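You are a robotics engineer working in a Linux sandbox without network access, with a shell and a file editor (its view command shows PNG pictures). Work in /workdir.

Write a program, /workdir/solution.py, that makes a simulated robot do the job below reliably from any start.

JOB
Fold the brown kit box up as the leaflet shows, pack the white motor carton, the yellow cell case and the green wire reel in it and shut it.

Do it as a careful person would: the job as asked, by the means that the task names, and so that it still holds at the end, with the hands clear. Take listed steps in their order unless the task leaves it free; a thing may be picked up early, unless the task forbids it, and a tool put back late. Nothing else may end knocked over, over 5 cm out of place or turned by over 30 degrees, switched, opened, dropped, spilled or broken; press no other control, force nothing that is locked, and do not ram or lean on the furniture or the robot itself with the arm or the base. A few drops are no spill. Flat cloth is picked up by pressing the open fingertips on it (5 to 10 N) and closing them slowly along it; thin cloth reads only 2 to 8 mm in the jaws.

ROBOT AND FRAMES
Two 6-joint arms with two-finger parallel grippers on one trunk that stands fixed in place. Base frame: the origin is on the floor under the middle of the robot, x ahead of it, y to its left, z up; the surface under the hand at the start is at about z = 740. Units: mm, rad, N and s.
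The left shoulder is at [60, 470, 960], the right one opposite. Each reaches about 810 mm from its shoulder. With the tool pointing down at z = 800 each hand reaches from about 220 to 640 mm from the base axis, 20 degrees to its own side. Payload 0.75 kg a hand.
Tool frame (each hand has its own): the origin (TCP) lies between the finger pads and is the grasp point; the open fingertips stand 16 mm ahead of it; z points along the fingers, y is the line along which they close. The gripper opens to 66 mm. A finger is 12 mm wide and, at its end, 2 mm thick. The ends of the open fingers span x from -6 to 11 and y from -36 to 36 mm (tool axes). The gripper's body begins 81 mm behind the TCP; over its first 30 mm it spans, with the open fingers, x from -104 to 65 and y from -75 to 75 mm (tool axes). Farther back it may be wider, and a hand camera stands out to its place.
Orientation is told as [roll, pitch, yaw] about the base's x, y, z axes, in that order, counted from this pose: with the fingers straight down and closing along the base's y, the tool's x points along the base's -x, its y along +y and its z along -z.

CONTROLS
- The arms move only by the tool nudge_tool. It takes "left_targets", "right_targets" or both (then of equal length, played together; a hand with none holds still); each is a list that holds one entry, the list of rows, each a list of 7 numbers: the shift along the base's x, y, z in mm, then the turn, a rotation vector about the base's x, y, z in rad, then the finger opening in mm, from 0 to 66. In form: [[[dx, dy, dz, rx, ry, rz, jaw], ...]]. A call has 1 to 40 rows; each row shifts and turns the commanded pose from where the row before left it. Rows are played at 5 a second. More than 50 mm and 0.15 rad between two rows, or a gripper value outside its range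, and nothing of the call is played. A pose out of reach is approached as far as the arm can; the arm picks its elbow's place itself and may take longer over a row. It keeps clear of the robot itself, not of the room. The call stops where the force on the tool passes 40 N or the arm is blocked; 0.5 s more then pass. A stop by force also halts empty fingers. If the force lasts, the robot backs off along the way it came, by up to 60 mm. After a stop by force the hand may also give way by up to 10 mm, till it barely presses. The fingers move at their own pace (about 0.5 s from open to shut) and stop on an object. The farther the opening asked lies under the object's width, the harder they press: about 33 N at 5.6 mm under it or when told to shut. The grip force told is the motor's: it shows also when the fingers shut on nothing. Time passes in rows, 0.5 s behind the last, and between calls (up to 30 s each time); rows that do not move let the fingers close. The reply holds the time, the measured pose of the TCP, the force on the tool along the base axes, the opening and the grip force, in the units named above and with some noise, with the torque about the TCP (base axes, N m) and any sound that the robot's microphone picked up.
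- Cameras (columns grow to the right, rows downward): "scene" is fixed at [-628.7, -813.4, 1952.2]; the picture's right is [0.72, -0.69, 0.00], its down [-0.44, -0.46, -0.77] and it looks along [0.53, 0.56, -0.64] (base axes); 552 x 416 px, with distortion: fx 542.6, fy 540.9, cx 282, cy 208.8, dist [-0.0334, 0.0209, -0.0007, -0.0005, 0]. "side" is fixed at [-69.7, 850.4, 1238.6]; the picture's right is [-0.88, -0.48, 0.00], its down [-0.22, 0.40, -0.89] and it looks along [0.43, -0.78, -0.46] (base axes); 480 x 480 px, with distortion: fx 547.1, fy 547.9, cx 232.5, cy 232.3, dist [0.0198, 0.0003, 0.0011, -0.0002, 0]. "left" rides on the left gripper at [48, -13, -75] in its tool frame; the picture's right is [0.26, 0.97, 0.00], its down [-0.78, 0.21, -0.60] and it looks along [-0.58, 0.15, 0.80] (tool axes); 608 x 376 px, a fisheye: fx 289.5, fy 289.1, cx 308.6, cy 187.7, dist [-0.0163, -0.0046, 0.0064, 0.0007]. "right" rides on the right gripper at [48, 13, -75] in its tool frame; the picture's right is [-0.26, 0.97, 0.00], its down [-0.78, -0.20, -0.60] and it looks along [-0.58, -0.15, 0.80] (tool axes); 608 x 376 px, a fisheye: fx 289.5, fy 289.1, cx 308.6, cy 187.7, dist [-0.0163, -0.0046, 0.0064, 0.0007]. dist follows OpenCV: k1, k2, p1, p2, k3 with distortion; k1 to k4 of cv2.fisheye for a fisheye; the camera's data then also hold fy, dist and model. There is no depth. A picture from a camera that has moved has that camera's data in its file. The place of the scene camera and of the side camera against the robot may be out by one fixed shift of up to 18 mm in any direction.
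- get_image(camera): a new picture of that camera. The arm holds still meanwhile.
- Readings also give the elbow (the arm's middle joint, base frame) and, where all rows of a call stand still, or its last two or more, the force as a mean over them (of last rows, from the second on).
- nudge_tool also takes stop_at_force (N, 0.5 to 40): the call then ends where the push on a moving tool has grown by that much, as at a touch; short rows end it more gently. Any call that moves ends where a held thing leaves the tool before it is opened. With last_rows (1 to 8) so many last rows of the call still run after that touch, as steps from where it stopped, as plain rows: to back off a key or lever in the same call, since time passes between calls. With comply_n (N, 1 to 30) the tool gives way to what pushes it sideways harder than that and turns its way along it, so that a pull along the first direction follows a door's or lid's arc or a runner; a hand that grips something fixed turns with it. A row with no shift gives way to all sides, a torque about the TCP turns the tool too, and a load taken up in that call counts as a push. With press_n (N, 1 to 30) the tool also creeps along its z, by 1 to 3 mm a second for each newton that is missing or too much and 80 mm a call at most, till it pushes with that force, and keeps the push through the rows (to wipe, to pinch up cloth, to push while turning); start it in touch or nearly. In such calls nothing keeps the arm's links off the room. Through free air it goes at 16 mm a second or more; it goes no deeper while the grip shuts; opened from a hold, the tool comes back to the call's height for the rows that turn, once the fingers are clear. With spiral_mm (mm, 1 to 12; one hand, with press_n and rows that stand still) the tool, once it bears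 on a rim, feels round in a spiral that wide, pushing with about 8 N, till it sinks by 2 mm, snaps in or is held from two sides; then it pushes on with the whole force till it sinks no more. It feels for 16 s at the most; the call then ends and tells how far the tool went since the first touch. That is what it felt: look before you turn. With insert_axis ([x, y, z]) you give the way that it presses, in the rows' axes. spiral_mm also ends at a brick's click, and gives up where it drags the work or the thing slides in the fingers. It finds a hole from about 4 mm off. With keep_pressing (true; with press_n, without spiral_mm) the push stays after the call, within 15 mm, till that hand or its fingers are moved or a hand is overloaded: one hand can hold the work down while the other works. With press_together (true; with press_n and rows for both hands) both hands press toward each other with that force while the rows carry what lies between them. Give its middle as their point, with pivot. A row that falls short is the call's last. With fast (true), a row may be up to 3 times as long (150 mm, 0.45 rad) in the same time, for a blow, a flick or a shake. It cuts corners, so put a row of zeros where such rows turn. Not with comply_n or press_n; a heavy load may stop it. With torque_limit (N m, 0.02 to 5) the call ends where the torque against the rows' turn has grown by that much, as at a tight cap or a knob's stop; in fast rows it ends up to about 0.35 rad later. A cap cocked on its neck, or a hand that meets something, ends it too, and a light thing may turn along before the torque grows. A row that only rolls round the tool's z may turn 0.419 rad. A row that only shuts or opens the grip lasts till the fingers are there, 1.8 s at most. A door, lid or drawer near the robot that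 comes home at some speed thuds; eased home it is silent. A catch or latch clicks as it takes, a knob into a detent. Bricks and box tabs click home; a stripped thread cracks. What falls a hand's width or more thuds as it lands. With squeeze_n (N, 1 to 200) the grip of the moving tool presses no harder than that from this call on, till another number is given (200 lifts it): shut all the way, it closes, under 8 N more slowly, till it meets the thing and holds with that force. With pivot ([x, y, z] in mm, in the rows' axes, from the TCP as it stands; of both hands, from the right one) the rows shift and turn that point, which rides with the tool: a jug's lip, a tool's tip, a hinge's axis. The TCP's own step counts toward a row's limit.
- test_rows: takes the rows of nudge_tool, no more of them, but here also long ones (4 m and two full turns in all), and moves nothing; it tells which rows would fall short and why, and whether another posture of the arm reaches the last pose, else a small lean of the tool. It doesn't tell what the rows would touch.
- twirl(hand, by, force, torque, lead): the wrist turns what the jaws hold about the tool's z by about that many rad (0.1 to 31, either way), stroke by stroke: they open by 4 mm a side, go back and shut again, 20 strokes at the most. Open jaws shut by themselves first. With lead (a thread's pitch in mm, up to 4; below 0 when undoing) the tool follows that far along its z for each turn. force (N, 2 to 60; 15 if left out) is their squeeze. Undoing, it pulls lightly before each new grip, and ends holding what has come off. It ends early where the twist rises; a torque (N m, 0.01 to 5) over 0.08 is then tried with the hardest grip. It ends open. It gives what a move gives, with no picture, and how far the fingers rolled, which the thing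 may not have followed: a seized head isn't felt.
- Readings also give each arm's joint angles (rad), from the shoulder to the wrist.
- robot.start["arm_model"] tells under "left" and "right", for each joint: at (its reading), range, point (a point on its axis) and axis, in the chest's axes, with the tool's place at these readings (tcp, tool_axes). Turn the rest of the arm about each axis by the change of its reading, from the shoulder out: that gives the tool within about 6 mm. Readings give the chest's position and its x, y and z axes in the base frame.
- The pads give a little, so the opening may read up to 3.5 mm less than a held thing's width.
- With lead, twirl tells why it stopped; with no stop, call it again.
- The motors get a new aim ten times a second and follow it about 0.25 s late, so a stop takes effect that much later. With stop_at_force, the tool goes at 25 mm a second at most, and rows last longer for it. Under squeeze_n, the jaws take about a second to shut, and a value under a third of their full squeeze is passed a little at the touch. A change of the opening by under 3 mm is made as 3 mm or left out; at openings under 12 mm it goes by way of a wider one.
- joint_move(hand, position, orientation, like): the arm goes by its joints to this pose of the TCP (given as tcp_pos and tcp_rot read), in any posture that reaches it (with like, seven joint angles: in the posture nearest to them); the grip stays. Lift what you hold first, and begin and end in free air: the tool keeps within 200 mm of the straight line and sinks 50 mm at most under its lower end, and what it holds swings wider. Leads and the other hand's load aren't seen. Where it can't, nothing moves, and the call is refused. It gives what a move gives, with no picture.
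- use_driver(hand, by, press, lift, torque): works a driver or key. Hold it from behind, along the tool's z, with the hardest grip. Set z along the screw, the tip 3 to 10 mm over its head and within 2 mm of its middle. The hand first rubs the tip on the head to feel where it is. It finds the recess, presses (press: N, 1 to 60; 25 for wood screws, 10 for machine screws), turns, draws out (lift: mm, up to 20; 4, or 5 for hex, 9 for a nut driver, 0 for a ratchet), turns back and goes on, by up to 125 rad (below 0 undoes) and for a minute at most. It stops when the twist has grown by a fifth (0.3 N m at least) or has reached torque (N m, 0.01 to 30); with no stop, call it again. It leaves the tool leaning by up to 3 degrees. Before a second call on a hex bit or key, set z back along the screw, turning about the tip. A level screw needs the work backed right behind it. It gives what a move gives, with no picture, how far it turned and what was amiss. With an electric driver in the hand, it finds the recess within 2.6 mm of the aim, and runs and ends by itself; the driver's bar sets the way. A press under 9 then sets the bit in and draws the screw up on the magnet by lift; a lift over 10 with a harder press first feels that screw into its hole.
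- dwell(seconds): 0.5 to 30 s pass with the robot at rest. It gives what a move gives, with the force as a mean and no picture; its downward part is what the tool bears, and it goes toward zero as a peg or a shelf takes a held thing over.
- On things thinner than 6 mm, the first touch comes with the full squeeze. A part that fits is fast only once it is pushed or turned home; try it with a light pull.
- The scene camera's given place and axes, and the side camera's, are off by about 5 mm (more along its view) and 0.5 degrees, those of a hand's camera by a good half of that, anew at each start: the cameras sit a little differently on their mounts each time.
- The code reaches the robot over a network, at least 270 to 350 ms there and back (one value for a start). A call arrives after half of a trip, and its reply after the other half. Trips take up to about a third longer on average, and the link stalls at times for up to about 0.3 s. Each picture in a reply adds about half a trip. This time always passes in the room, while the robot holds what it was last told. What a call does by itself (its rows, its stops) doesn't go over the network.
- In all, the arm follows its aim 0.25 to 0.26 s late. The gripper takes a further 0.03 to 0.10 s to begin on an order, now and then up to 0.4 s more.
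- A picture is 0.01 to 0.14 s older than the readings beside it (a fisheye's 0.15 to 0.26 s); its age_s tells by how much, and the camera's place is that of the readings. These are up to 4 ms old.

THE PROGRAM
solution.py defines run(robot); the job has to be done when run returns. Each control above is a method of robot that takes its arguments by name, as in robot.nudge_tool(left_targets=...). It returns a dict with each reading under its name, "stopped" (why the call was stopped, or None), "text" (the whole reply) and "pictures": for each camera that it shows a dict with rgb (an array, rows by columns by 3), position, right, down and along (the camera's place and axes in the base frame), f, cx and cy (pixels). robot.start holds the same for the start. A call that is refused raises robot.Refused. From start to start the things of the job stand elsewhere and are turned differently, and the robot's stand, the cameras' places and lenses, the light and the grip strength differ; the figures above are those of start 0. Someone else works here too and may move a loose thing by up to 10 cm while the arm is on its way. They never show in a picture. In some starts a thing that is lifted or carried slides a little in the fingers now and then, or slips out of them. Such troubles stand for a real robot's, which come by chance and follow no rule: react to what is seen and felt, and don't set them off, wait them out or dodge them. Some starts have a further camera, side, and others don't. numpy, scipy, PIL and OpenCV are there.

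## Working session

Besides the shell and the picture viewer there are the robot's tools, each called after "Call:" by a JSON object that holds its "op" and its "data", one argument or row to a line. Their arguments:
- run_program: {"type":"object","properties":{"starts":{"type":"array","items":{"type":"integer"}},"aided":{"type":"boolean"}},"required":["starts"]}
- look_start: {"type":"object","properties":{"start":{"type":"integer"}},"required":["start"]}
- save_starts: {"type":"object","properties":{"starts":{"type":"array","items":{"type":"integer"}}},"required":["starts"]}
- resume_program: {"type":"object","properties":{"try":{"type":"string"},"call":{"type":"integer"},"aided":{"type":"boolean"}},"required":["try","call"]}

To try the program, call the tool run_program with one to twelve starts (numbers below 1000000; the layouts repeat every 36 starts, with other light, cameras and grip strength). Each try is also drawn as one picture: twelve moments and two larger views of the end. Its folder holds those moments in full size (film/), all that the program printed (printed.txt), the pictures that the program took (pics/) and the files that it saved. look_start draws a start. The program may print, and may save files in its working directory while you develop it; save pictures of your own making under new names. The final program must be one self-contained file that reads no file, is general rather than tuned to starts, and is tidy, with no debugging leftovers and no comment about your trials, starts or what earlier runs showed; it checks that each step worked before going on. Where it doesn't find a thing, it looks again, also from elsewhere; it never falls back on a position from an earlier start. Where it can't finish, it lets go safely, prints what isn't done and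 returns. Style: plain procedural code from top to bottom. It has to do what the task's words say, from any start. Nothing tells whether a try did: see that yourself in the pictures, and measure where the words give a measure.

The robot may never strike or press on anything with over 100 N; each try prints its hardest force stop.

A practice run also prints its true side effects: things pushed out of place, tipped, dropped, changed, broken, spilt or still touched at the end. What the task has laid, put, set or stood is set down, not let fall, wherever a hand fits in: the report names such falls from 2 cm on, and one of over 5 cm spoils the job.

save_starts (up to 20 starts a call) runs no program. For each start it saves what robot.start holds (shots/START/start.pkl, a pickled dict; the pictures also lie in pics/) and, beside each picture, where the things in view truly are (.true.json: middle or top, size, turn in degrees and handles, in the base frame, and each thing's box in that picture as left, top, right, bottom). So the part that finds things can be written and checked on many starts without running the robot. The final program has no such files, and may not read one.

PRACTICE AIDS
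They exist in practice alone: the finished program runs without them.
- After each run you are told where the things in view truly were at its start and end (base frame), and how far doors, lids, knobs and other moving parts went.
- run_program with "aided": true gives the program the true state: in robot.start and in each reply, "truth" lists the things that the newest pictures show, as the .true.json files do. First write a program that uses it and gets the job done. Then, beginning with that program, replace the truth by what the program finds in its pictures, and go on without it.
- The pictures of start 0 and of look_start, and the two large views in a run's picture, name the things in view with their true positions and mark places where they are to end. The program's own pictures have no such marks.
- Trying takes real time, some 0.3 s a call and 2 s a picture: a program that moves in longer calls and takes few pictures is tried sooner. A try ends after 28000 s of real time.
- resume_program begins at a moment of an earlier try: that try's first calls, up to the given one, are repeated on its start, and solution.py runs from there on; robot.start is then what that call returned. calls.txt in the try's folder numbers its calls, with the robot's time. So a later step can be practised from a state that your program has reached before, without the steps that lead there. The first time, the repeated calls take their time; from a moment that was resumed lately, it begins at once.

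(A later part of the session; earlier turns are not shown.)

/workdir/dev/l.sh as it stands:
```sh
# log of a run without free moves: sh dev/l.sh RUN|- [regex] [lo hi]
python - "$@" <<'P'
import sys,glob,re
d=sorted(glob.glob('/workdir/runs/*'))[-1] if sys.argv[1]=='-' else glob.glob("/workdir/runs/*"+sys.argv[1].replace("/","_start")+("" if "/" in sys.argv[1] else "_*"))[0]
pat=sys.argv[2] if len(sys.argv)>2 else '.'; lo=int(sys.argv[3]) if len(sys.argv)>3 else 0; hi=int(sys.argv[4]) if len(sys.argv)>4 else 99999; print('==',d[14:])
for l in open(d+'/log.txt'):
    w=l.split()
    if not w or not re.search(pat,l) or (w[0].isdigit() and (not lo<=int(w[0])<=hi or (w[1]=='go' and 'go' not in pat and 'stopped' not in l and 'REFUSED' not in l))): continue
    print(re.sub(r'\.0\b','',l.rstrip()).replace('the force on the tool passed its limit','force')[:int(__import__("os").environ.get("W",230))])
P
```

Call:
{"op": "run_program", "data": {
  "starts": [12,33,24,35,1,9,17,28],
  "aided": true
}}

```text
start 12: the program ran to its end; ended at 1237 s after 637 calls; force stops 0; side effects: none; picture: runs/132_start12/film.png
truly, at the start (base frame, mm): brown kit box middle [484.0, 14.0, 741.0], turned 177.0 degrees; white motor carton middle [549.0, 335.0, 755.0], turned 42.0 degrees; brown kit box inside top [484.0, 13.0, 743.0], turned 177.0 degrees; yellow cell case middle [427.0, -408.0, 751.0], turned 103.0 degrees; green wire reel middle [350.0, 328.0, 754.0], turned -59.0 degrees; brown kit box right front ear middle [380.0, 137.0, 741.0], turned to -0.0 degrees (shut 90.0, open 0.0); brown kit box inner wall middle [494.0, 186.0, 741.0], turned to 0.0 degrees (shut 90.0, open 0.0); brown kit box wall top middle [492.0, 158.0, 741.0], turned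 to -0.0 degrees (shut 90.0, open 0.0); brown kit box front wall middle [491.0, 130.0, 741.0], turned to -0.0 degrees (shut 90.0, open 0.0); brown kit box right back ear middle [367.0, -95.0, 741.0], turned to 0.0 degrees (shut 90.0, open 0.0); brown kit box right lid wing middle [371.0, -211.0, 741.0], turned to 0.0 degrees (shut 90.0, open 0.0); brown kit box right side middle [373.0, 20.0, 741.0], turned to 0.0 degrees (shut 90.0, open 0.0); brown kit box back wall middle [478.0, -102.0, 741.0], turned to -0.0 degrees (shut 90.0, open 0.0); brown kit box left front ear middle [602.0, 126.0, 741.0], turned to -0.0 degrees (shut 90.0, open 0.0); brown kit box lid middle [472.0, -213.0, 741.0], turned to 0.0 degrees (shut 90.0, open 0.0); brown kit box lid flap middle [467.0, -319.0, 741.0], turned to 0.0 degrees (shut 90.0, open 0.0)
truly, at the end (base frame, mm): brown kit box middle [459.0, 13.0, 741.0], turned 90.0 degrees; white motor carton middle [480.0, 46.0, 758.0], turned 180.0 degrees; brown kit box inside top [458.0, 13.0, 743.0], turned 90.0 degrees; yellow cell case middle [477.0, -19.0, 754.0], turned 180.0 degrees; green wire reel middle [406.0, 15.0, 757.0], turned -40.0 degrees; brown kit box right lid wing middle [457.0, 96.0, 769.0], turned to 88.0 degrees (shut 90.0, open 0.0); brown kit box right side middle [459.0, 99.0, 766.0], turned to 90.6 degrees (shut 90.0, open 0.0); brown kit box left lid wing middle [457.0, -70.0, 769.0], turned to 88.1 degrees (shut 90.0, open 0.0); brown kit box left side middle [459.0, -73.0, 766.0], turned to 91.3 degrees (shut 90.0, open 0.0); brown kit box right back ear middle [371.0, 72.0, 766.0], turned to 89.6 degrees (shut 90.0, open 0.0); brown kit box left back ear middle [371.0, -45.0, 765.0], turned to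 89.9 degrees (shut 90.0, open 0.0); brown kit box lid middle [454.0, 13.0, 788.0], turned to 92.1 degrees (shut 90.0, open 0.0); brown kit box right front ear middle [548.0, 70.0, 766.0], turned to 89.6 degrees (shut 90.0, open 0.0); brown kit box left front ear middle [548.0, -44.0, 765.0], turned to 89.6 degrees (shut 90.0, open 0.0); brown kit box back wall middle [368.0, 13.0, 766.0], turned to 89.4 degrees (shut 90.0, open 0.0); brown kit box wall top middle [548.0, 13.0, 791.0], turned to 88.0 degrees (shut 90.0, open 0.0)
truly, parts that move: brown kit box right front ear turns from 90 (shut) to 0 (open) degrees: -0 at the start, -71.9 to 154.5 on the way, 89.6 at the end; brown kit box inner wall turns from 90 (shut) to 0 (open) degrees: 0 at the start, 0 to 140 on the way, 91.1 at the end; brown kit box wall top turns from 90 (shut) to 0 (open) degrees: -0 at the start, -0.3 to 91.6 on the way, 88 at the end; brown kit box front wall turns from 90 (shut) to 0 (open) degrees: -0 at the start, -6.6 to 90.7 on the way, 89.4 at the end; brown kit box right back ear turns from 90 (shut) to 0 (open) degrees: 0 at the start, -71.9 to 153.8 on the way, 89.6 at the end; brown kit box right lid wing turns from 90 (shut) to 0 (open) degrees: 0 at the start, 0 to 129.9 on the way, 88 at the end; brown kit box right side turns from 90 (shut) to 0 (open) degrees: 0 at the start, 0 to 158.9 on the way, 90.6 at the end; brown kit box back wall turns from 90 (shut) to 0 (open) degrees: -0 at the start, -2.2 to 90.5 on the way, 89.4 at the end
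moving the wire reel aside: the wire reel is not in the fingers
The box is folded, packed and shut.

start 33: the program ran to its end; ended at 1213 s after 633 calls; force stops 0; side effects: none; picture: runs/132_start33/film.png
truly, at the start (base frame, mm): brown kit box middle [442.0, 103.0, 741.0], turned 144.0 degrees; white motor carton middle [517.0, 388.0, 755.0], turned -101.0 degrees; brown kit box inside top [441.0, 102.0, 743.0], turned 144.0 degrees; yellow cell case middle [461.0, -284.0, 751.0], turned 27.0 degrees; green wire reel middle [378.0, 453.0, 754.0], turned 160.0 degrees; brown kit box back wall middle [374.0, 9.0, 741.0], turned to -0.0 degrees (shut 90.0, open 0.0); brown kit box lid middle [309.0, -80.0, 741.0], turned to 0.0 degrees (shut 90.0, open 0.0); brown kit box right back ear middle [285.0, 75.0, 741.0], turned to 0.0 degrees (shut 90.0, open 0.0); brown kit box left back ear middle [464.0, -56.0, 741.0], turned to 0.0 degrees (shut 90.0, open 0.0); brown kit box right lid wing middle [225.0, -24.0, 741.0], turned to 0.0 degrees (shut 90.0, open 0.0); brown kit box left lid wing middle [388.0, -143.0, 741.0], turned to 0.0 degrees (shut 90.0, open 0.0); brown kit box right side middle [352.0, 169.0, 741.0], turned to 0.0 degrees (shut 90.0, open 0.0); brown kit box left side middle [532.0, 38.0, 741.0], turned to 0.0 degrees (shut 90.0, open 0.0); brown kit box lid flap middle [246.0, -166.0, 741.0], turned to 0.0 degrees (shut 90.0, open 0.0); brown kit box right front ear middle [422.0, 264.0, 741.0], turned to -0.0 degrees (shut 90.0, open 0.0); brown kit box front wall middle [511.0, 197.0, 741.0], turned to -0.0 degrees (shut 90.0, open 0.0)
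truly, at the end (base frame, mm): brown kit box middle [466.0, 10.0, 741.0], turned 90.0 degrees; white motor carton middle [486.0, 41.0, 758.0], turned -1.0 degrees; brown kit box inside top [464.0, 10.0, 743.0], turned 90.0 degrees; yellow cell case middle [488.0, -22.0, 754.0], turned 0.0 degrees; green wire reel middle [416.0, 10.0, 757.0], turned 160.0 degrees; brown kit box right lid wing middle [465.0, 93.0, 774.0], turned to 88.1 degrees (shut 90.0, open 0.0); brown kit box right side middle [466.0, 96.0, 766.0], turned to 90.8 degrees (shut 90.0, open 0.0); brown kit box left lid wing middle [464.0, -72.0, 774.0], turned to 88.2 degrees (shut 90.0, open 0.0); brown kit box left side middle [465.0, -76.0, 766.0], turned to 91.1 degrees (shut 90.0, open 0.0); brown kit box right back ear middle [377.0, 69.0, 766.0], turned to 89.9 degrees (shut 90.0, open 0.0); brown kit box left back ear middle [377.0, -48.0, 765.0], turned to 89.9 degrees (shut 90.0, open 0.0); brown kit box lid middle [461.0, 10.0, 793.0], turned to 88.2 degrees (shut 90.0, open 0.0); brown kit box right front ear middle [554.0, 67.0, 766.0], turned to 89.6 degrees (shut 90.0, open 0.0); brown kit box left front ear middle [554.0, -47.0, 765.0], turned to 89.6 degrees (shut 90.0, open 0.0); brown kit box back wall middle [374.0, 11.0, 766.0], turned to 90.4 degrees (shut 90.0, open 0.0); brown kit box wall top middle [554.0, 10.0, 791.0], turned to 87.8 degrees (shut 90.0, open 0.0)
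truly, parts that move: brown kit box back wall turns from 90 (shut) to 0 (open) degrees: -0 at the start, -2.2 to 90.5 on the way, 90.4 at the end; brown kit box lid turns from 90 (shut) to 0 (open) degrees: 0 at the start, -1.1 to 88.9 on the way, 88.2 at the end; brown kit box right back ear turns from 90 (shut) to 0 (open) degrees: 0 at the start, -72.6 to 154.6 on the way, 89.9 at the end; brown kit box left back ear turns from 90 (shut) to 0 (open) degrees: 0 at the start, -74.9 to 154.7 on the way, 89.9 at the end; brown kit box right lid wing turns from 90 (shut) to 0 (open) degrees: 0 at the start, 0 to 128.9 on the way, 88.1 at the end; brown kit box left lid wing turns from 90 (shut) to 0 (open) degrees: 0 at the start, 0 to 128.2 on the way, 88.2 at the end; brown kit box right side turns from 90 (shut) to 0 (open) degrees: 0 at the start, 0 to 159.2 on the way, 90.8 at the end; brown kit box left side turns from 90 (shut) to 0 (open) degrees: 0 at the start, 0 to 159.9 on the way, 91.1 at the end
The box is folded, packed and shut.

start 24: the program ran to its end; ended at 1201 s after 628 calls; force stops 0; side effects: none; picture: runs/132_start24/film.png
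truly, at the start (base frame, mm): brown kit box middle [381.0, 131.0, 741.0], turned -165.0 degrees; white motor carton middle [327.0, 343.0, 755.0], turned -169.0 degrees; brown kit box inside top [382.0, 130.0, 743.0], turned -165.0 degrees; yellow cell case middle [473.0, -378.0, 751.0], turned 140.0 degrees; green wire reel middle [436.0, 473.0, 754.0], turned -85.0 degrees; brown kit box right back ear middle [303.0, -9.0, 741.0], turned to 0.0 degrees (shut 90.0, open 0.0); brown kit box back wall middle [411.0, 19.0, 741.0], turned to 0.0 degrees (shut 90.0, open 0.0); brown kit box right lid wing middle [342.0, -117.0, 741.0], turned to 0.0 degrees (shut 90.0, open 0.0); brown kit box lid middle [439.0, -88.0, 741.0], turned to 0.0 degrees (shut 90.0, open 0.0); brown kit box right side middle [274.0, 103.0, 741.0], turned to 0.0 degrees (shut 90.0, open 0.0); brown kit box left back ear middle [518.0, 48.0, 741.0], turned to 0.0 degrees (shut 90.0, open 0.0); brown kit box left lid wing middle [538.0, -66.0, 741.0], turned to 0.0 degrees (shut 90.0, open 0.0); brown kit box lid flap middle [466.0, -191.0, 741.0], turned to 0.0 degrees (shut 90.0, open 0.0); brown kit box left front ear middle [459.0, 273.0, 741.0], turned to -0.0 degrees (shut 90.0, open 0.0); brown kit box inner wall middle [338.0, 297.0, 741.0], turned to -0.0 degrees (shut 90.0, open 0.0); brown kit box wall top middle [345.0, 271.0, 741.0], turned to -0.0 degrees (shut 90.0, open 0.0)
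truly, at the end (base frame, mm): brown kit box middle [446.0, 10.0, 741.0], turned 90.0 degrees; white motor carton middle [466.0, 43.0, 758.0], turned 180.0 degrees; brown kit box inside top [445.0, 10.0, 743.0], turned 90.0 degrees; yellow cell case middle [461.0, -23.0, 754.0], turned -2.0 degrees; green wire reel middle [392.0, 10.0, 757.0], turned -84.0 degrees; brown kit box right lid wing middle [444.0, 93.0, 769.0], turned to 88.0 degrees (shut 90.0, open 0.0); brown kit box right side middle [447.0, 96.0, 766.0], turned to 90.7 degrees (shut 90.0, open 0.0); brown kit box left lid wing middle [444.0, -73.0, 769.0], turned to 88.1 degrees (shut 90.0, open 0.0); brown kit box left side middle [446.0, -76.0, 766.0], turned to 91.3 degrees (shut 90.0, open 0.0); brown kit box right back ear middle [358.0, 69.0, 766.0], turned to 89.6 degrees (shut 90.0, open 0.0); brown kit box left back ear middle [358.0, -48.0, 765.0], turned to 89.6 degrees (shut 90.0, open 0.0); brown kit box right front ear middle [535.0, 66.0, 766.0], turned to 89.6 degrees (shut 90.0, open 0.0); brown kit box lid middle [441.0, 10.0, 788.0], turned to 91.9 degrees (shut 90.0, open 0.0); brown kit box left front ear middle [535.0, -47.0, 765.0], turned to 89.6 degrees (shut 90.0, open 0.0); brown kit box back wall middle [355.0, 10.0, 766.0], turned to 89.7 degrees (shut 90.0, open 0.0); brown kit box wall top middle [535.0, 10.0, 791.0], turned to 89.0 degrees (shut 90.0, open 0.0)
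truly, parts that move: brown kit box right back ear turns from 90 (shut) to 0 (open) degrees: 0 at the start, -74.4 to 154.4 on the way, 89.6 at the end; brown kit box back wall turns from 90 (shut) to 0 (open) degrees: 0 at the start, -2.3 to 90.5 on the way, 89.7 at the end; brown kit box right lid wing turns from 90 (shut) to 0 (open) degrees: 0 at the start, 0 to 129.1 on the way, 88 at the end; brown kit box lid turns from 90 (shut) to 0 (open) degrees: 0 at the start, -1.2 to 92 on the way, 91.9 at the end; brown kit box right side turns from 90 (shut) to 0 (open) degrees: 0 at the start, 0 to 159.7 on the way, 90.7 at the end; brown kit box left back ear turns from 90 (shut) to 0 (open) degrees: 0 at the start, -75.3 to 156 on the way, 89.6 at the end; brown kit box left lid wing turns from 90 (shut) to 0 (open) degrees: 0 at the start, 0 to 128.9 on the way, 88.1 at the end; brown kit box lid flap turns from 90 (shut) to 0 (open) degrees: 0 at the start, 0 to 163.4 on the way, 94 at the end
The box is folded, packed and shut.

start 35: the program ran to its end; ended at 1358 s after 720 calls; force stops 0; side effects: none; picture: runs/132_start35/film.png
truly, at the start (base frame, mm): brown kit box middle [448.0, -92.0, 741.0], turned 25.0 degrees; white motor carton middle [588.0, 508.0, 755.0], turned -163.0 degrees; brown kit box inside top [448.0, -90.0, 743.0], turned 25.0 degrees; yellow cell case middle [533.0, -349.0, 751.0], turned 58.0 degrees; green wire reel middle [360.0, 354.0, 754.0], turned 59.0 degrees; brown kit box left side middle [348.0, -139.0, 741.0], turned to 0.0 degrees (shut 90.0, open 0.0); brown kit box left back ear middle [299.0, -34.0, 741.0], turned to 0.0 degrees (shut 90.0, open 0.0); brown kit box back wall middle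 [399.0, 13.0, 741.0], turned to -0.0 degrees (shut 90.0, open 0.0); brown kit box left front ear middle [398.0, -245.0, 741.0], turned to -0.0 degrees (shut 90.0, open 0.0); brown kit box lid middle [352.0, 114.0, 741.0], turned to 0.0 degrees (shut 90.0, open 0.0); brown kit box left lid wing middle [259.0, 74.0, 741.0], turned to 0.0 degrees (shut 90.0, open 0.0); brown kit box lid flap middle [307.0, 210.0, 741.0], turned to 0.0 degrees (shut 90.0, open 0.0); brown kit box front wall middle [498.0, -197.0, 741.0], turned to -0.0 degrees (shut 90.0, open 0.0); brown kit box right lid wing middle [442.0, 160.0, 741.0], turned to 0.0 degrees (shut 90.0, open 0.0); brown kit box right side middle [549.0, -45.0, 741.0], turned to 0.0 degrees (shut 90.0, open 0.0); brown kit box wall top middle [510.0, -222.0, 741.0], turned to -0.0 degrees (shut 90.0, open 0.0)
truly, at the end (base frame, mm): brown kit box middle [470.0, -18.0, 741.0], turned 90.0 degrees; white motor carton middle [490.0, 13.0, 758.0], turned -179.0 degrees; brown kit box inside top [468.0, -18.0, 743.0], turned 90.0 degrees; yellow cell case middle [490.0, -52.0, 754.0], turned -180.0 degrees; green wire reel middle [418.0, -18.0, 757.0], turned 59.0 degrees; brown kit box left lid wing middle [467.0, -101.0, 769.0], turned to 87.9 degrees (shut 90.0, open 0.0); brown kit box left side middle [470.0, -104.0, 766.0], turned to 90.3 degrees (shut 90.0, open 0.0); brown kit box right lid wing middle [467.0, 65.0, 769.0], turned to 88.1 degrees (shut 90.0, open 0.0); brown kit box right side middle [470.0, 68.0, 766.0], turned to 91.3 degrees (shut 90.0, open 0.0); brown kit box left back ear middle [382.0, -77.0, 766.0], turned to 89.5 degrees (shut 90.0, open 0.0); brown kit box right back ear middle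 [382.0, 40.0, 765.0], turned to 89.6 degrees (shut 90.0, open 0.0); brown kit box lid middle [464.0, -18.0, 788.0], turned to 92.7 degrees (shut 90.0, open 0.0); brown kit box left front ear middle [559.0, -75.0, 766.0], turned to 89.6 degrees (shut 90.0, open 0.0); brown kit box right front ear middle [558.0, 39.0, 765.0], turned to 89.6 degrees (shut 90.0, open 0.0); brown kit box back wall middle [378.0, -18.0, 766.0], turned to 89.0 degrees (shut 90.0, open 0.0); brown kit box wall top middle [559.0, -18.0, 791.0], turned to 87.1 degrees (shut 90.0, open 0.0)
truly, parts that move: brown kit box left side turns from 90 (shut) to 0 (open) degrees: 0 at the start, 0 to 159.6 on the way, 90.3 at the end; brown kit box left back ear turns from 90 (shut) to 0 (open) degrees: 0 at the start, -74.2 to 154.3 on the way, 89.5 at the end; brown kit box back wall turns from 90 (shut) to 0 (open) degrees: -0 at the start, -2.3 to 90.5 on the way, 89 at the end; brown kit box left front ear turns from 90 (shut) to 0 (open) degrees: -0 at the start, -74.2 to 154.6 on the way, 89.6 at the end; brown kit box lid turns from 90 (shut) to 0 (open) degrees: 0 at the start, -1.2 to 92.8 on the way, 92.7 at the end; brown kit box left lid wing turns from 90 (shut) to 0 (open) degrees: 0 at the start, 0 to 129 on the way, 87.9 at the end; brown kit box lid flap turns from 90 (shut) to 0 (open) degrees: 0 at the start, 0 to 172 on the way, 98.3 at the end; brown kit box front wall turns from 90 (shut) to 0 (open) degrees: -0 at the start, -1.4 to 90.7 on the way, 89.4 at the end
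packing the cell case: the cell case is not in the fingers
The box is folded, packed and shut.

start 1: the program ran to its end; ended at 1179 s after 635 calls; force stops 0; side effects: none; picture: runs/132_start1/film.png
truly, at the start (base frame, mm): brown kit box middle [446.0, 82.0, 741.0], turned 168.0 degrees; white motor carton middle [637.0, 466.0, 755.0], turned 142.0 degrees; brown kit box inside top [446.0, 80.0, 743.0], turned 168.0 degrees; yellow cell case middle [535.0, -374.0, 751.0], turned -113.0 degrees; green wire reel middle [513.0, 460.0, 754.0], turned 64.0 degrees; brown kit box inner wall middle [482.0, 249.0, 741.0], turned to 0.0 degrees (shut 90.0, open 0.0); brown kit box wall top middle [477.0, 223.0, 741.0], turned to -0.0 degrees (shut 90.0, open 0.0); brown kit box right front ear middle [362.0, 220.0, 741.0], turned to -0.0 degrees (shut 90.0, open 0.0); brown kit box front wall middle [471.0, 195.0, 741.0], turned to -0.0 degrees (shut 90.0, open 0.0); brown kit box right back ear middle [313.0, -8.0, 741.0], turned to 0.0 degrees (shut 90.0, open 0.0); brown kit box back wall middle [421.0, -32.0, 741.0], turned to -0.0 degrees (shut 90.0, open 0.0); brown kit box right lid wing middle [298.0, -122.0, 741.0], turned to 0.0 degrees (shut 90.0, open 0.0); brown kit box lid middle [398.0, -140.0, 741.0], turned to 0.0 degrees (shut 90.0, open 0.0); brown kit box left front ear middle [579.0, 173.0, 741.0], turned to -0.0 degrees (shut 90.0, open 0.0); brown kit box right side middle [337.0, 105.0, 741.0], turned to 0.0 degrees (shut 90.0, open 0.0); brown kit box left back ear middle [530.0, -55.0, 741.0], turned to 0.0 degrees (shut 90.0, open 0.0)
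truly, at the end (base frame, mm): brown kit box middle [461.0, 21.0, 741.0], turned 92.0 degrees; white motor carton middle [479.0, 52.0, 758.0], turned -178.0 degrees; brown kit box inside top [459.0, 21.0, 743.0], turned 92.0 degrees; yellow cell case middle [481.0, -12.0, 754.0], turned -178.0 degrees; green wire reel middle [408.0, 18.0, 757.0], turned 65.0 degrees; brown kit box right side middle [458.0, 107.0, 766.0], turned to 90.6 degrees (shut 90.0, open 0.0); brown kit box right lid wing middle [456.0, 104.0, 768.0], turned to 88.0 degrees (shut 90.0, open 0.0); brown kit box left lid wing middle [462.0, -62.0, 768.0], turned to 88.1 degrees (shut 90.0, open 0.0); brown kit box left side middle [465.0, -65.0, 766.0], turned to 91.3 degrees (shut 90.0, open 0.0); brown kit box right back ear middle [371.0, 76.0, 766.0], turned to 89.7 degrees (shut 90.0, open 0.0); brown kit box left back ear middle [375.0, -41.0, 765.0], turned to 89.7 degrees (shut 90.0, open 0.0); brown kit box right front ear middle [547.0, 81.0, 766.0], turned to 89.6 degrees (shut 90.0, open 0.0); brown kit box lid middle [456.0, 21.0, 788.0], turned to 91.7 degrees (shut 90.0, open 0.0); brown kit box left front ear middle [552.0, -32.0, 765.0], turned to 89.6 degrees (shut 90.0, open 0.0); brown kit box back wall middle [370.0, 17.0, 766.0], turned to 90.2 degrees (shut 90.0, open 0.0); brown kit box wall top middle [550.0, 25.0, 791.0], turned to 86.3 degrees (shut 90.0, open 0.0)
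truly, parts that move: brown kit box inner wall turns from 90 (shut) to 0 (open) degrees: 0 at the start, 0 to 138.8 on the way, 92.8 at the end; brown kit box wall top turns from 90 (shut) to 0 (open) degrees: -0 at the start, -0.1 to 90.3 on the way, 86.3 at the end; brown kit box right front ear turns from 90 (shut) to 0 (open) degrees: -0 at the start, -74 to 154.1 on the way, 89.6 at the end; brown kit box front wall turns from 90 (shut) to 0 (open) degrees: -0 at the start, -7.8 to 90.7 on the way, 89.4 at the end; brown kit box right back ear turns from 90 (shut) to 0 (open) degrees: 0 at the start, -73.9 to 154.5 on the way, 89.7 at the end; brown kit box back wall turns from 90 (shut) to 0 (open) degrees: -0 at the start, -2.3 to 90.5 on the way, 90.2 at the end; brown kit box right lid wing turns from 90 (shut) to 0 (open) degrees: 0 at the start, 0 to 129.4 on the way, 88 at the end; brown kit box lid turns from 90 (shut) to 0 (open) degrees: 0 at the start, -1.2 to 91.8 on the way, 91.7 at the end
The box is folded, packed and shut.

start 9: the program ran to its end; ended at 1353 s after 753 calls; force stops 2, the hardest at 40 N; side effects: none; picture: runs/132_start9/film.png
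truly, at the start (base frame, mm): brown kit box middle [359.0, 115.0, 741.0], turned -153.0 degrees; white motor carton middle [347.0, 408.0, 755.0], turned 122.0 degrees; brown kit box inside top [360.0, 113.0, 743.0], turned -153.0 degrees; yellow cell case middle [433.0, -281.0, 751.0], turned 0.0 degrees; green wire reel middle [508.0, 380.0, 754.0], turned 45.0 degrees; brown kit box right back ear middle [312.0, -38.0, 741.0], turned to 0.0 degrees (shut 90.0, open 0.0); brown kit box right side middle [260.0, 65.0, 741.0], turned to 0.0 degrees (shut 90.0, open 0.0); brown kit box left front ear middle [405.0, 270.0, 741.0], turned to -0.0 degrees (shut 90.0, open 0.0); brown kit box back wall middle [412.0, 11.0, 741.0], turned to -0.0 degrees (shut 90.0, open 0.0); brown kit box inner wall middle [281.0, 268.0, 741.0], turned to 0.0 degrees (shut 90.0, open 0.0); brown kit box right lid wing middle [373.0, -136.0, 741.0], turned to 0.0 degrees (shut 90.0, open 0.0); brown kit box wall top middle [294.0, 244.0, 741.0], turned to -0.0 degrees (shut 90.0, open 0.0); brown kit box front wall middle [306.0, 219.0, 741.0], turned to -0.0 degrees (shut 90.0, open 0.0); brown kit box right front ear middle [207.0, 169.0, 741.0], turned to -0.0 degrees (shut 90.0, open 0.0); brown kit box lid middle [462.0, -88.0, 741.0], turned to 0.0 degrees (shut 90.0, open 0.0); brown kit box left side middle [458.0, 165.0, 741.0], turned to 0.0 degrees (shut 90.0, open 0.0)
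truly, at the end (base frame, mm): brown kit box middle [469.0, 21.0, 741.0], turned 90.0 degrees; white motor carton middle [490.0, 53.0, 758.0], turned -2.0 degrees; brown kit box inside top [467.0, 21.0, 743.0], turned 90.0 degrees; yellow cell case middle [487.0, -12.0, 754.0], turned 179.0 degrees; green wire reel middle [419.0, 21.0, 757.0], turned 59.0 degrees; brown kit box right lid wing middle [466.0, 104.0, 768.0], turned to 88.0 degrees (shut 90.0, open 0.0); brown kit box right side middle [469.0, 107.0, 766.0], turned to 90.8 degrees (shut 90.0, open 0.0); brown kit box left lid wing middle [466.0, -62.0, 768.0], turned to 88.1 degrees (shut 90.0, open 0.0); brown kit box left side middle [469.0, -65.0, 766.0], turned to 91.2 degrees (shut 90.0, open 0.0); brown kit box right back ear middle [380.0, 79.0, 766.0], turned to 89.7 degrees (shut 90.0, open 0.0); brown kit box left back ear middle [380.0, -38.0, 765.0], turned to 89.7 degrees (shut 90.0, open 0.0); box leaflet middle [678.0, 175.0, 873.0], turned -88.0 degrees; brown kit box lid middle [464.0, 21.0, 788.0], turned to 91.8 degrees (shut 90.0, open 0.0); brown kit box left front ear middle [557.0, -36.0, 765.0], turned to 89.6 degrees (shut 90.0, open 0.0); brown kit box back wall middle [377.0, 21.0, 766.0], turned to 90.1 degrees (shut 90.0, open 0.0); brown kit box wall top middle [557.0, 21.0, 791.0], turned to 90.1 degrees (shut 90.0, open 0.0)
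truly, parts that move: brown kit box right back ear turns from 90 (shut) to 0 (open) degrees: 0 at the start, -75.3 to 154.2 on the way, 89.7 at the end; brown kit box right side turns from 90 (shut) to 0 (open) degrees: 0 at the start, 0 to 159.9 on the way, 90.8 at the end; brown kit box left front ear turns from 90 (shut) to 0 (open) degrees: -0 at the start, -76.1 to 154.4 on the way, 89.6 at the end; brown kit box back wall turns from 90 (shut) to 0 (open) degrees: -0 at the start, -2.2 to 90.5 on the way, 90.1 at the end; brown kit box inner wall turns from 90 (shut) to 0 (open) degrees: 0 at the start, 0 to 139.9 on the way, 89.1 at the end; brown kit box right lid wing turns from 90 (shut) to 0 (open) degrees: 0 at the start, 0 to 128.6 on the way, 88 at the end; brown kit box wall top turns from 90 (shut) to 0 (open) degrees: -0 at the start, -0.1 to 94.8 on the way, 90.1 at the end; brown kit box front wall turns from 90 (shut) to 0 (open) degrees: -0 at the start, -4.3 to 90.7 on the way, 89.4 at the end
folding the side+ panel: stopped in row 26 (left hand): the force on the tool passed its limit at 40 N (the readings are from after the stop); the commanded pose is now the measured one
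folding the side+ panel: the side+ panel slipped from the fingers
letting go with the left hand: stopped in row 2 (left hand): the force on the tool passed its limit at 40 N (the readings are from after the stop); the commanded pose is now the measured one
folding the side+ panel: the side+ panel slipped from the fingers
folding the side+ panel: the side+ panel slipped from the fingers
The box is folded, packed and shut.

start 17: the program ran to its end; ended at 899 s after 463 calls; force stops 0; side effects: none; picture: runs/132_start17/film.png
truly, at the start (base frame, mm): brown kit box middle [399.0, 87.0, 741.0], turned 161.0 degrees; white motor carton middle [550.0, 373.0, 755.0], turned -135.0 degrees; brown kit box inside top [398.0, 85.0, 743.0], turned 161.0 degrees; yellow cell case middle [480.0, -291.0, 751.0], turned -75.0 degrees; green wire reel middle [351.0, 408.0, 754.0], turned 50.0 degrees; brown kit box back wall middle [361.0, -23.0, 741.0], turned to -0.0 degrees (shut 90.0, open 0.0); brown kit box lid middle [326.0, -128.0, 741.0], turned to 0.0 degrees (shut 90.0, open 0.0); brown kit box left back ear middle [467.0, -58.0, 741.0], turned to 0.0 degrees (shut 90.0, open 0.0); brown kit box right back ear middle [256.0, 13.0, 741.0], turned to 0.0 degrees (shut 90.0, open 0.0); brown kit box left lid wing middle [420.0, -164.0, 741.0], turned to 0.0 degrees (shut 90.0, open 0.0); brown kit box right lid wing middle [229.0, -99.0, 741.0], turned to 0.0 degrees (shut 90.0, open 0.0); brown kit box inner wall middle [454.0, 250.0, 741.0], turned to 0.0 degrees (shut 90.0, open 0.0); brown kit box wall top middle [445.0, 224.0, 741.0], turned to -0.0 degrees (shut 90.0, open 0.0); brown kit box front wall middle [436.0, 197.0,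 741.0], turned to -0.0 degrees (shut 90.0, open 0.0); brown kit box right front ear middle [331.0, 234.0, 741.0], turned to -0.0 degrees (shut 90.0, open 0.0); brown kit box lid flap middle [291.0, -229.0, 741.0], turned to 0.0 degrees (shut 90.0, open 0.0)
truly, at the end (base frame, mm): brown kit box middle [417.0, 60.0, 742.0], turned -179.0 degrees; white motor carton middle [550.0, 373.0, 755.0], turned -135.0 degrees; brown kit box inside top [417.0, 58.0, 743.0], turned -179.0 degrees; yellow cell case middle [484.0, -388.0, 751.0], turned 180.0 degrees; green wire reel middle [351.0, 408.0, 754.0], turned 50.0 degrees; brown kit box lid flap middle [425.0, -266.0, 793.0], turned to 1.3 degrees (shut 90.0, open 0.0); brown kit box wall top middle [415.0, 149.0, 791.0], turned to 79.9 degrees (shut 90.0, open 0.0); brown kit box lid middle [422.0, -164.0, 765.0], turned to 16.1 degrees (shut 90.0, open 0.0); brown kit box right lid wing middle [321.0, -169.0, 766.0], turned to 0.4 degrees (shut 90.0, open 0.0); brown kit box front wall middle [415.0, 152.0, 766.0], turned to 89.5 degrees (shut 90.0, open 0.0); brown kit box inner wall middle [415.0, 145.0, 768.0], turned to 99.2 degrees (shut 90.0, open 0.0); brown kit box left front ear middle [472.0, 150.0, 765.0], turned to 89.6 degrees (shut 90.0, open 0.0); brown kit box left lid wing middle [524.0, -165.0, 766.0], turned to 0.4 degrees (shut 90.0, open 0.0); brown kit box right front ear middle [358.0, 147.0, 766.0], turned to 89.6 degrees (shut 90.0, open 0.0); brown kit box left side middle [503.0, 62.0, 766.0], turned to 91.5 degrees (shut 90.0, open 0.0); brown kit box back wall middle [420.0, -56.0, 742.0], turned to -0.9 degrees (shut 90.0, open 0.0)
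truly, parts that move: brown kit box back wall turns from 90 (shut) to 0 (open) degrees: -0 at the start, -2.5 to 1.4 on the way, -0.9 at the end; brown kit box lid turns from 90 (shut) to 0 (open) degrees: 0 at the start, -1.3 to 16.5 on the way, 16.1 at the end; brown kit box left back ear turns from 90 (shut) to 0 (open) degrees: 0 at the start, -74 to 154.5 on the way, 87.7 at the end; brown kit box right back ear turns from 90 (shut) to 0 (open) degrees: 0 at the start, -74.4 to 155 on the way, 87.9 at the end; brown kit box left lid wing turns from 90 (shut) to 0 (open) degrees: 0 at the start, 0 to 0.5 on the way, 0.4 at the end; brown kit box right lid wing turns from 90 (shut) to 0 (open) degrees: 0 at the start, 0 to 0.4 on the way, 0.4 at the end; brown kit box inner wall turns from 90 (shut) to 0 (open) degrees: 0 at the start, 0 to 139.5 on the way, 99.2 at the end; brown kit box wall top turns from 90 (shut) to 0 (open) degrees: -0 at the start, -0.1 to 91.7 on the way, 79.9 at the end
Not done: raising the lid did not work.

start 28: the program ran to its end; ended at 996 s after 533 calls; force stops 1, the hardest at 40 N; side effects: none; picture: runs/132_start28/film.png
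truly, at the start (base frame, mm): brown kit box middle [487.0, 108.0, 741.0], turned -174.0 degrees; white motor carton middle [480.0, 397.0, 755.0], turned 179.0 degrees; brown kit box inside top [487.0, 106.0, 743.0], turned -174.0 degrees; yellow cell case middle [549.0, -291.0, 751.0], turned 93.0 degrees; green wire reel middle [377.0, 510.0, 754.0], turned -12.0 degrees; brown kit box right back ear middle [387.0, -18.0, 741.0], turned to 0.0 degrees (shut 90.0, open 0.0); brown kit box right lid wing middle [408.0, -131.0, 741.0], turned to 0.0 degrees (shut 90.0, open 0.0); brown kit box right side middle [376.0, 97.0, 741.0], turned to 0.0 degrees (shut 90.0, open 0.0); brown kit box back wall middle [498.0, -8.0, 741.0], turned to -0.0 degrees (shut 90.0, open 0.0); brown kit box lid middle [509.0, -118.0, 741.0], turned to 0.0 degrees (shut 90.0, open 0.0); brown kit box inner wall middle [470.0, 279.0, 741.0], turned to 0.0 degrees (shut 90.0, open 0.0); brown kit box wall top middle [473.0, 252.0, 741.0], turned to -0.0 degrees (shut 90.0, open 0.0); brown kit box front wall middle [475.0, 224.0, 741.0], turned to -0.0 degrees (shut 90.0, open 0.0); brown kit box right front ear middle [365.0, 214.0, 741.0], turned to -0.0 degrees (shut 90.0, open 0.0); brown kit box left back ear middle [608.0, 4.0, 741.0], turned to 0.0 degrees (shut 90.0, open 0.0); brown kit box lid flap middle [519.0, -224.0, 741.0], turned to 0.0 degrees (shut 90.0, open 0.0)
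truly, at the end (base frame, mm): brown kit box middle [428.0, 41.0, 741.0], turned -179.0 degrees; white motor carton middle [480.0, 397.0, 755.0], turned 179.0 degrees; brown kit box inside top [428.0, 39.0, 743.0], turned -179.0 degrees; yellow cell case middle [549.0, -379.0, 751.0], turned 0.0 degrees; green wire reel middle [377.0, 510.0, 754.0], turned -12.0 degrees; brown kit box inner wall middle [426.0, 192.0, 770.0], turned to 74.9 degrees (shut 90.0, open 0.0); brown kit box lid flap middle [434.0, -293.0, 742.0], turned to 0.0 degrees (shut 90.0, open 0.0); brown kit box lid middle [432.0, -187.0, 742.0], turned to -0.0 degrees (shut 90.0, open 0.0); brown kit box wall top middle [426.0, 185.0, 746.0], turned to 1.3 degrees (shut 90.0, open 0.0); brown kit box right lid wing middle [331.0, -192.0, 742.0], turned to 0.1 degrees (shut 90.0, open 0.0); brown kit box right front ear middle [369.0, 129.0, 766.0], turned to 88.0 degrees (shut 90.0, open 0.0); brown kit box left lid wing middle [533.0, -188.0, 742.0], turned to 0.3 degrees (shut 90.0, open 0.0); brown kit box front wall middle [426.0, 157.0, 744.0], turned to 4.7 degrees (shut 90.0, open 0.0); brown kit box left front ear middle [484.0, 130.0, 767.0], turned to 89.3 degrees (shut 90.0, open 0.0); brown kit box right back ear middle [370.0, -50.0, 766.0], turned to 87.8 degrees (shut 90.0, open 0.0); brown kit box back wall middle [430.0, -76.0, 742.0], turned to 0.0 degrees (shut 90.0, open 0.0)
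truly, parts that move: brown kit box right back ear turns from 90 (shut) to 0 (open) degrees: 0 at the start, -75.7 to 154.4 on the way, 87.8 at the end; brown kit box right lid wing turns from 90 (shut) to 0 (open) degrees: 0 at the start, 0 to 0.2 on the way, 0.1 at the end; brown kit box right side turns from 90 (shut) to 0 (open) degrees: 0 at the start, 0 to 160.1 on the way, 89.2 at the end; brown kit box back wall turns from 90 (shut) to 0 (open) degrees: -0 at the start, -1.3 to 2.4 on the way, 0 at the end; brown kit box lid turns from 90 (shut) to 0 (open) degrees: 0 at the start, -0.2 to 1 on the way, -0 at the end; brown kit box inner wall turns from 90 (shut) to 0 (open) degrees: 0 at the start, 0 to 144.3 on the way, 74.9 at the end; brown kit box wall top turns from 90 (shut) to 0 (open) degrees: -0 at the start, -1.6 to 14.4 on the way, 1.3 at the end; brown kit box front wall turns from 90 (shut) to 0 (open) degrees: -0 at the start, -10.8 to 10.3 on the way, 4.7 at the end
moving the cell case aside: the cell case is not in the fingers
folding the side+ panel: a finger is caught short of the side+ panel
folding the side+ panel: stopped in row 16 (left hand): the force on the tool passed its limit at 40 N (the readings are from after the stop); the commanded pose is now the measured one
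rolling the front wall: the inner wall did not close
rolling the front wall: the inner wall did not close
rolling the front wall: the inner wall did not close
rolling the front wall: the inner panel slipped from the fingers
rolling the front wall: the inner wall did not close
rolling the front wall: the inner panel slipped from the fingers
Not done: rolling the front wall did not work.
```

```bash
cd /workdir; for s in 12 33 24 35 1 9; do grep -h "LOOK ('back', 'flap" runs/132_start$s/log.txt | sed -E 's/(front|top|inner|side.|[fb]ear.)=[-0-9/?]+ ?//g' | sed "s/^/$s: /"; done; W=190 sh dev/l.sh 132/33 "fold_lid_flap|pinch_wing" 0 2000 | head -20; W=330 sh dev/l.sh 132/33 "LOOK" 470 2000 | sed -E 's/(front|top|inner|side.|[fb]ear.)=[-0-9/?]+ ?//g'
```

```text
12: 473 LOOK ('back', 'flap') [423.3 -15.4 114.9] err [1.9 2.9 0.2] back=40/41 lid=18/17 flap=93/97 wing+=74/74 
33: 455 LOOK ('back', 'flap') [439.9 -20.7 113.5] err [-1.1 3.5 0.0] back=38/40 lid=18/15 flap=92/12 wing+=72/73 
24: 464 LOOK ('back', 'flap') [417.6 -17.4 114.1] err [4.8 4.8 0.6] back=40/41 lid=18/17 flap=93/95 wing+=74/73 
35: 497 LOOK ('back', 'flap') [439.8 -15.0 113.6] err [-8.4 -2.6 -0.2] back=39/40 lid=18/16 flap=12/14 wing+=71/73 
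35: 534 LOOK ('back', 'flap') [432.5 -9.4 116.4] err [-8.8 -2.6 -0.1] back=40/41 lid=18/16 flap=95/100 wing+=70/73 
1: 471 LOOK ('back', 'flap') [427.5 -8.6 116.0] err [-1.1 -6.1 -0.7] back=41/41 lid=16/16 flap=89/94 wing+=70/73 
9: 577 LOOK ('back', 'flap') [435.3 -11.3 114.8] err [-3.0 -3.5 -0.1] back=37/39 lid=19/17 flap=91/96 wing+=74/73 wing-=-4/0
== 132_start33
413 pinch_wing:1178 r [101.1 190.8 156.3] d[-0.8 -0 0.2] r[0.4 0.1 -0.1] F[-1 2 3] g2.1
434 pinch_wing:1178 r [-52.1 185.1 134.6] d[-0.1 -1.8 4.5] r[-0.9 -0.1 0] F[-0 -1 -1] g2.1
438 fold_lid_flap:1211 l [-29.8 218.4 181.2] d[-3.8 18.8 23.6] r[0.1 2.8 -2.1] F[7 4 10] g9.9
441 fold_lid_flap:1213 l [-42.9 228.4 224.7] d[1.1 3.3 -0.9] r[0.2 0.1 -0.5] F[12 -5 -2] g65.9
443 fold_lid_flap:1216 r [-147.1 185.8 131.4] d[0.9 -1.1 1.3] r[-0.1 -0.6 -0] F[2 4 4] g55.6
445 fold_lid_flap:1218 l [-43 225.6 296.9] d[1 0.5 1.3] r[-0.2 0.3 -0.2] F[14 -5 -4] g65.9
447 fold_lid_flap:1218 r [-148.8 186 201.4] d[-0.8 -0.9 1.3] r[-0.2 -0.5 -0.2] F[1 1 -3] g55.6
475 pinch_wing:1178 r [-101.7 174.7 119.5] d[0.3 -0.3 1.3] r[-0.7 -0.1 0] F[-0 0 -1] g2.1
== 132_start33
492 LOOK ('back', 'wing-') [421.3 -14.9 116] err [-1.6 3.2 -0.1] back=41/41 lid=17/17 flap=92/12 wing+=71/73 wing-=71/73
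504 LOOK () [457.9 11.5 90.8] err [-2.4 3 -0.1] back=40/41? lid=17/16 flap=92/12 wing+=71/73 wing-=71/73
525 LOOK () [458 11.2 90.7] err [-2.1 2.8 -0.1] back=40/41? lid=17/16 flap=92/12 wing+=71/73 wing-=71/73
547 LOOK () [458 11.2 90.7] err [-2.3 3.4 -0] back=39/40? lid=17/16 flap=92/12 wing+=71/73 wing-=71/73
569 LOOK () [458 11.2 90.7] err [-2.1 3.3 -0.1] back=40/40? lid=17/16 flap=92/12 wing+=71/73 wing-=71/73
594 LOOK ('back',) [464.9 11 90] err [-1 4.1 0.2] back=90/90 lid=70/68 flap=92/12 wing+=91/89 wing-=91/90
608 LOOK ('back',) [465.5 10.3 89.7] err [-2.2 3.1 0.5] back=91/90 lid=90/88 flap=92/12? wing+=88/88 wing-=75/88
628 LOOK ('back',) [465.5 10.3 89.7] err [-2.3 3.1 0.4] back=91/90 lid=90/88 flap=92/12? wing+=87/88 wing-=75/88
```

```bash
cd /workdir; W=330 sh dev/l.sh 132/17 "." 370 2000 | sed -E 's/(side.|[fb]ear.)=[-0-9/?]+ ?//g' | cut -c1-220
```

```text
== 132_start17
test says every row is in reach
    left [-9 -2.1 4.2 10.1 38.8 -5.6] [8.5 -0.6 -4] [0.4 -5.1 -12.4]
    right [2.1 -1.1 -0.5 13.6 19.6 -2.7] [-0.4 -2.6 2.6] [-1.4 -5.4 1.5]
    left [-9 -2.1 4.1 10.1 38.8 -5.5] [8.5 -0.6 -4] [0.4 -5.1 -12.4]
    right [2.1 -1.1 -0.5 13.6 19.6 -2.7] [-0.4 -2.6 2.6] [-1.4 -5.4 1.5]
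376 LOOK ('back',) [420.3 58 180.7] err [-5.9 1.8 0.2] front=92/89 top=89/86 inner=92/93 lid=16/16 
380 take_wall:1129 l [49.9 -88.3 22.9] d[-0.1 -0.3 0.9] r[0.2 0.1 0.2] F[-1 0 6] g8.6
382 raise_lid:1147 l [49.6 -95.8 22.8] d[-0.4 0.8 0.6] r[0.1 0.3 -0.4] F[-6 5 -5] g8.6
386 raise_lid:1151 l [49.2 -88.4 22.9] d[-0.8 -0.4 0.9] r[0.4 0 0.2] F[5 -7 4] g8.6 | r [-9.6 -33.2 199.9] d[0.4 0.6 -0.2] r[0 0.1 0.3] F[11 13 -2] g0
389 raise_lid:1154 r [-10.6 273.5 190.7] d[-0.6 -1.8 0.9] r[-0.1 0.2 0.3] F[-8 -4 -1] g0
391 raise_lid:1155 r [-9.3 275 249.9] d[0.7 -0.4 0.1] r[-0.3 -0 0.5] F[1 -1 -4] g0
393 leave_wall:1135 l [50.3 -87.6 84.8] d[0.3 0.4 -0.2] r[-0 -0 -0.1] F[0 -1 -4] g27.6
401 LOOK ('back',) [422 57.4 181.3] err [-6.1 1.6 0.2] front=92/90 top=89/84 inner=92/95 lid=15/16 wing+=-3/0 
407 drag_blank:908 l [0.6 -25.8 2.8] d[0.6 -0.8 -0.2] r[-0 0.2 -0.1] F[2 -3 10] g0 | r [0.1 209.8 3.2] d[0.1 -0.2 0.2] r[-0.2 0.3 0.2] F[-2 -1 10] g0
409 drag_blank:916 l [-0.8 -26.1 69.6] d[-0.8 -1.1 -0.4] r[-0.1 0.2 0.4] F[-1 -1 -4] g0 | r [-0.1 210.4 69.6] d[-0.1 0.4 -0.4] r[-0.1 0.2 -0.2] F[2 1 -5] g0
413 LOOK () [415.2 62.2 180.7] err [-5.7 1.8 -0.1] front=92/90 top=89/84 inner=92/95 lid=15/5 wing+=-3/0 
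417 take_wall:1129 l [50.5 -89.7 20.4] d[0.5 -1.7 -1.6] r[-0 0 -0] F[-0 -1 6] g8.6
419 raise_lid:1147 l [51.1 -96 21.2] d[1.1 0.6 -1.1] r[-0.1 0.2 -0.7] F[-7 6 -6] g8.6
423 raise_lid:1151 l [49.9 -87.9 22.6] d[-0.1 0.1 0.6] r[0.3 0.1 0.2] F[5 -5 0] g8.6 | r [-8.8 -33 199.3] d[1.2 0.8 -0.7] r[0.1 0.1 0.3] F[10 13 -2] g0
426 raise_lid:1154 r [-10.1 274.1 190.1] d[-0.1 -1.3 0.3] r[0 0.4 0.1] F[-9 -4 -1] g0
428 raise_lid:1155 r [-9.4 275.6 249.6] d[0.6 0.2 -0.2] r[-0.2 0.2 0.1] F[1 -0 -5] g0
430 leave_wall:1135 l [50.7 -87.5 85.5] d[0.7 0.5 0.5] r[0 -0.1 -0.6] F[-0 -0 -5] g27.6
438 LOOK ('back',) [415.9 61.3 180.8] err [-5.9 1.4 0.2] front=92/90 top=89/82 inner=92/97 lid=15/16 
442 take_wall:1129 l [49.9 -87.5 22] d[-0.1 0.5 -0] r[0.2 0.1 -0.2] F[-2 1 9] g8.6
444 raise_lid:1147 l [51 -96.4 21.4] d[1 0.2 -0.9] r[-0.2 0.2 -0.7] F[-5 5 -5] g8.6
448 raise_lid:1151 l [49.3 -88.4 23] d[-0.7 -0.4 1] r[-0 -0.1 0.1] F[4 -6 0] g8.6 | r [-8.2 -34.3 200.4] d[1.8 -0.5 0.4] r[-0 0.2 0.1] F[10 13 -3] g0
451 raise_lid:1154 r [-11.3 273.7 191.1] d[-1.3 -1.6 1.3] r[-0.2 0.5 0.2] F[-7 -4 -1] g0
453 raise_lid:1155 r [-9.4 275.2 248.6] d[0.6 -0.1 -1.2] r[-0.1 -0.2 -0.3] F[1 1 -6] g0
455 leave_wall:1135 l [50.3 -87.6 85.6] d[0.3 0.4 0.6] r[-0.1 -0.2 -0.4] F[-0 1 -5] g27.6
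463 LOOK ('back',) [417.1 60.3 181.3] err [-5.7 1.4 0.2] front=92/90 top=89/80 inner=92/99 lid=15/16 
wall 553 t 897.4
```

```bash
cd /workdir; W=330 sh dev/l.sh 132/28 "." 310 440 | sed -E 's/(side.|[fb]ear.)=[-0-9/?]+ ?//g' | cut -c1-200
```

```text
== 132_start28
test says every row is in reach
    left [-13.3 0.8 -3.1 76.3 -19.9 0.2] [0.4 0.2 1.3] [1.3 -2.6 -8.5]
    right [-18.1 -0.7 4.3 3.2 41.6 1.1] [1.6 1.6 0] [2.8 1.5 6.9]
    left [-13.3 0.8 -3 76.3 -19.9 0.2] [0.4 0.2 1.3] [1.3 -2.6 -8.4]
    right [-18.1 -0.7 4.2 3.2 41.7 1.1] [1.6 1.6 0] [2.8 1.4 6.9]
312 fold_ear:1022 l [-46 -91.1 91.8] d[-1.5 -1.6 1.8] r[0.3 0.4 -0] F[0 -1 -5] g23.8
314 fold_ear:1024 r [-0.8 224.4 62.2] d[-0.8 -0.6 -0.8] r[0.1 0.1 0.3] F[-1 -0 -5] g0
322 LOOK ('front ear-',) [431.5 49.4 182.2] err [-0.3 -7.1 -0.9] 
326 pin:925 l [-0.3 -166 2.2] d[-0.3 -1 -0.8] r[-0.1 0.3 -0.2] F[-1 -2 11] g0
330 fold_ear:1015 r [93.4 127.8 28.9] d[0.1 1.4 -1.1] r[0.1 0 0.3] F[7 8 2] g1.8
332 fold_ear:1019 r [69 50.1 30] d[-1 -2.6 0] r[-0.5 0.3 -0.1] F[-9 -15 -6] g2
335 fold_ear:1022 r [46.5 89.1 91.4] d[-1 -0.2 1.4] r[-0.1 0.4 -0.1] F[1 0 -4] g23.8
337 fold_ear:1024 l [1.2 -164 62] d[1.2 1 -1] r[0.1 0.3 -0.3] F[2 -1 -5] g0
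345 LOOK ('back ear+',) [430 47.8 182] err [0.2 -7.1 -0.8] 
349 pin:925 l [1.8 -164.3 1.9] d[1.8 0.7 -1.1] r[-0.1 0.3 -0.5] F[-0 1 14] g0
353 fold_ear:1015 r [-91.8 128.4 27.5] d[1.5 2 -2.5] r[0.4 -0.4 0.1] F[-16 -12 1] g2
355 fold_ear:1019 r [-67 49.3 29.5] d[3.1 -3.3 -0.5] r[-0.1 0.2 0.8] F[-0 -3 4] g3.5
358 fold_ear:1022 r [-46.9 88.6 90] d[0.7 -0.7 0] r[-0 0.1 0.3] F[-13 -13 0] g24.2
360 fold_ear:1024 l [1.5 -163.2 63] d[1.5 1.8 0] r[0.2 0.4 -0.3] F[1 -1 -6] g0
368 LOOK ('back ear-',) [429 47.4 181.5] err [-0.3 -7.1 -0.8] 
372 pin:925 r [-0.8 25.1 2.7] d[-0.8 0.1 -0.3] r[0.2 1 0.7] F[-4 -3 17] g0
375 GLANCE left moved [0.3 0.7 -0] err [-0.2 1 -0.8]
379 start_flap:945 l [0.9 -161.7 3.2] d[0.9 0.3 -0.3] r[0.3 -0.5 0.2] F[5 -15 6] g63.8
381 start_flap:950 l [0.5 -160.5 17.3] d[0.5 -4.2 -4] r[0.4 -1.1 1.2] F[6 -23 14] g50.2
383 start_flap:956 l [1.3 -172.4 30.6] d[1.3 -0.8 -1.1] r[-0.3 -0.2 -0.3] F[-3 2 -4] g66
387 roll_front:1088 l [-43.6 -76.5 38] d[1.4 -0.8 -2.9] r[-0.6 -0.2 -0.6] F[7 -7 3] g41.5
389 roll_front:1088 l [-43.7 -82.8 18.7] d[1.3 -0.3 -2.5] r[-0.4 -0.1 -0.2] F[6 -6 2] g21.5
391 pinch_wall:1038 l [-43.6 -86.3 18.6] d[1.4 1.8 -1.4] r[0.2 0 -0.5] F[-8 9 -4] g1.8
393 roll_front:1090 r [0 24.9 77.6] d[-0.3 -0.8 -0.4] r[-0 0.1 -0.5] F[1 0 -4] g0
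395 let_go:1454 l [-45.3 -87.5 91.2] d[-0.3 0.6 1.2] r[0.2 -0 -0.1] F[0 -1 -5] g13.8
397 let_go:1454 r [1.4 25.5 149.7] d[1 -0.3 1.7] r[-0 0.1 -0.3] F[0 -1 -5] g12
405 LOOK ('front',) [430.5 47.7 181] err [-0.5 -6.7 -0.8] front=1/4 top=26/1 inner=29/74 
409 pin:925 r [1 24.4 1.5] d[1 -0.6 -1.5] r[0.4 0.8 0.8] F[3 -1 19] g0
413 roll_front:1088 l [-42.5 -74.8 36.6] d[2.5 0.9 -4.3] r[-0.5 -0.1 -0.5] F[7 -5 2] g41.2
415 roll_front:1088 l [-43.9 -82.2 18.8] d[1.1 0.2 -2.4] r[-0.2 -0.1 -0.1] F[7 -5 1] g21.5
417 pinch_wall:1038 l [-44.1 -87.6 18.3] d[0.9 0.5 -1.7] r[-0.1 -0.3 -0.2] F[-8 8 -3] g1.8
419 roll_front:1090 r [1 24.2 78.4] d[1 -0.8 0.4] r[-0.2 -0.1 -0.2] F[-0 0 -4] g0
421 let_go:1454 l [-46 -86.8 90] d[-1 1.3 0] r[0.2 0.3 -0.1] F[1 0 -5] g13.8
423 let_go:1454 r [1.6 24 146.6] d[1.6 -1 -1.4] r[0.2 -0 -0.2] F[-0 -0 -5] g12
431 LOOK ('front',) [430.6 47.7 181] err [-0 -7 -0.9] front=2/4 top=19/1 inner=35/75 
435 pin:925 r [1.5 25.5 1.4] d[1.5 0.5 -1.6] r[0.3 0.7 0.8] F[-4 -5 21] g0
439 roll_front:1088 l [-42.6 -76.1 36.5] d[2.4 -0.4 -4.4] r[-0.3 -0.2 -0.7] F[8 -6 3] g44
wall 523 t 995.1
```

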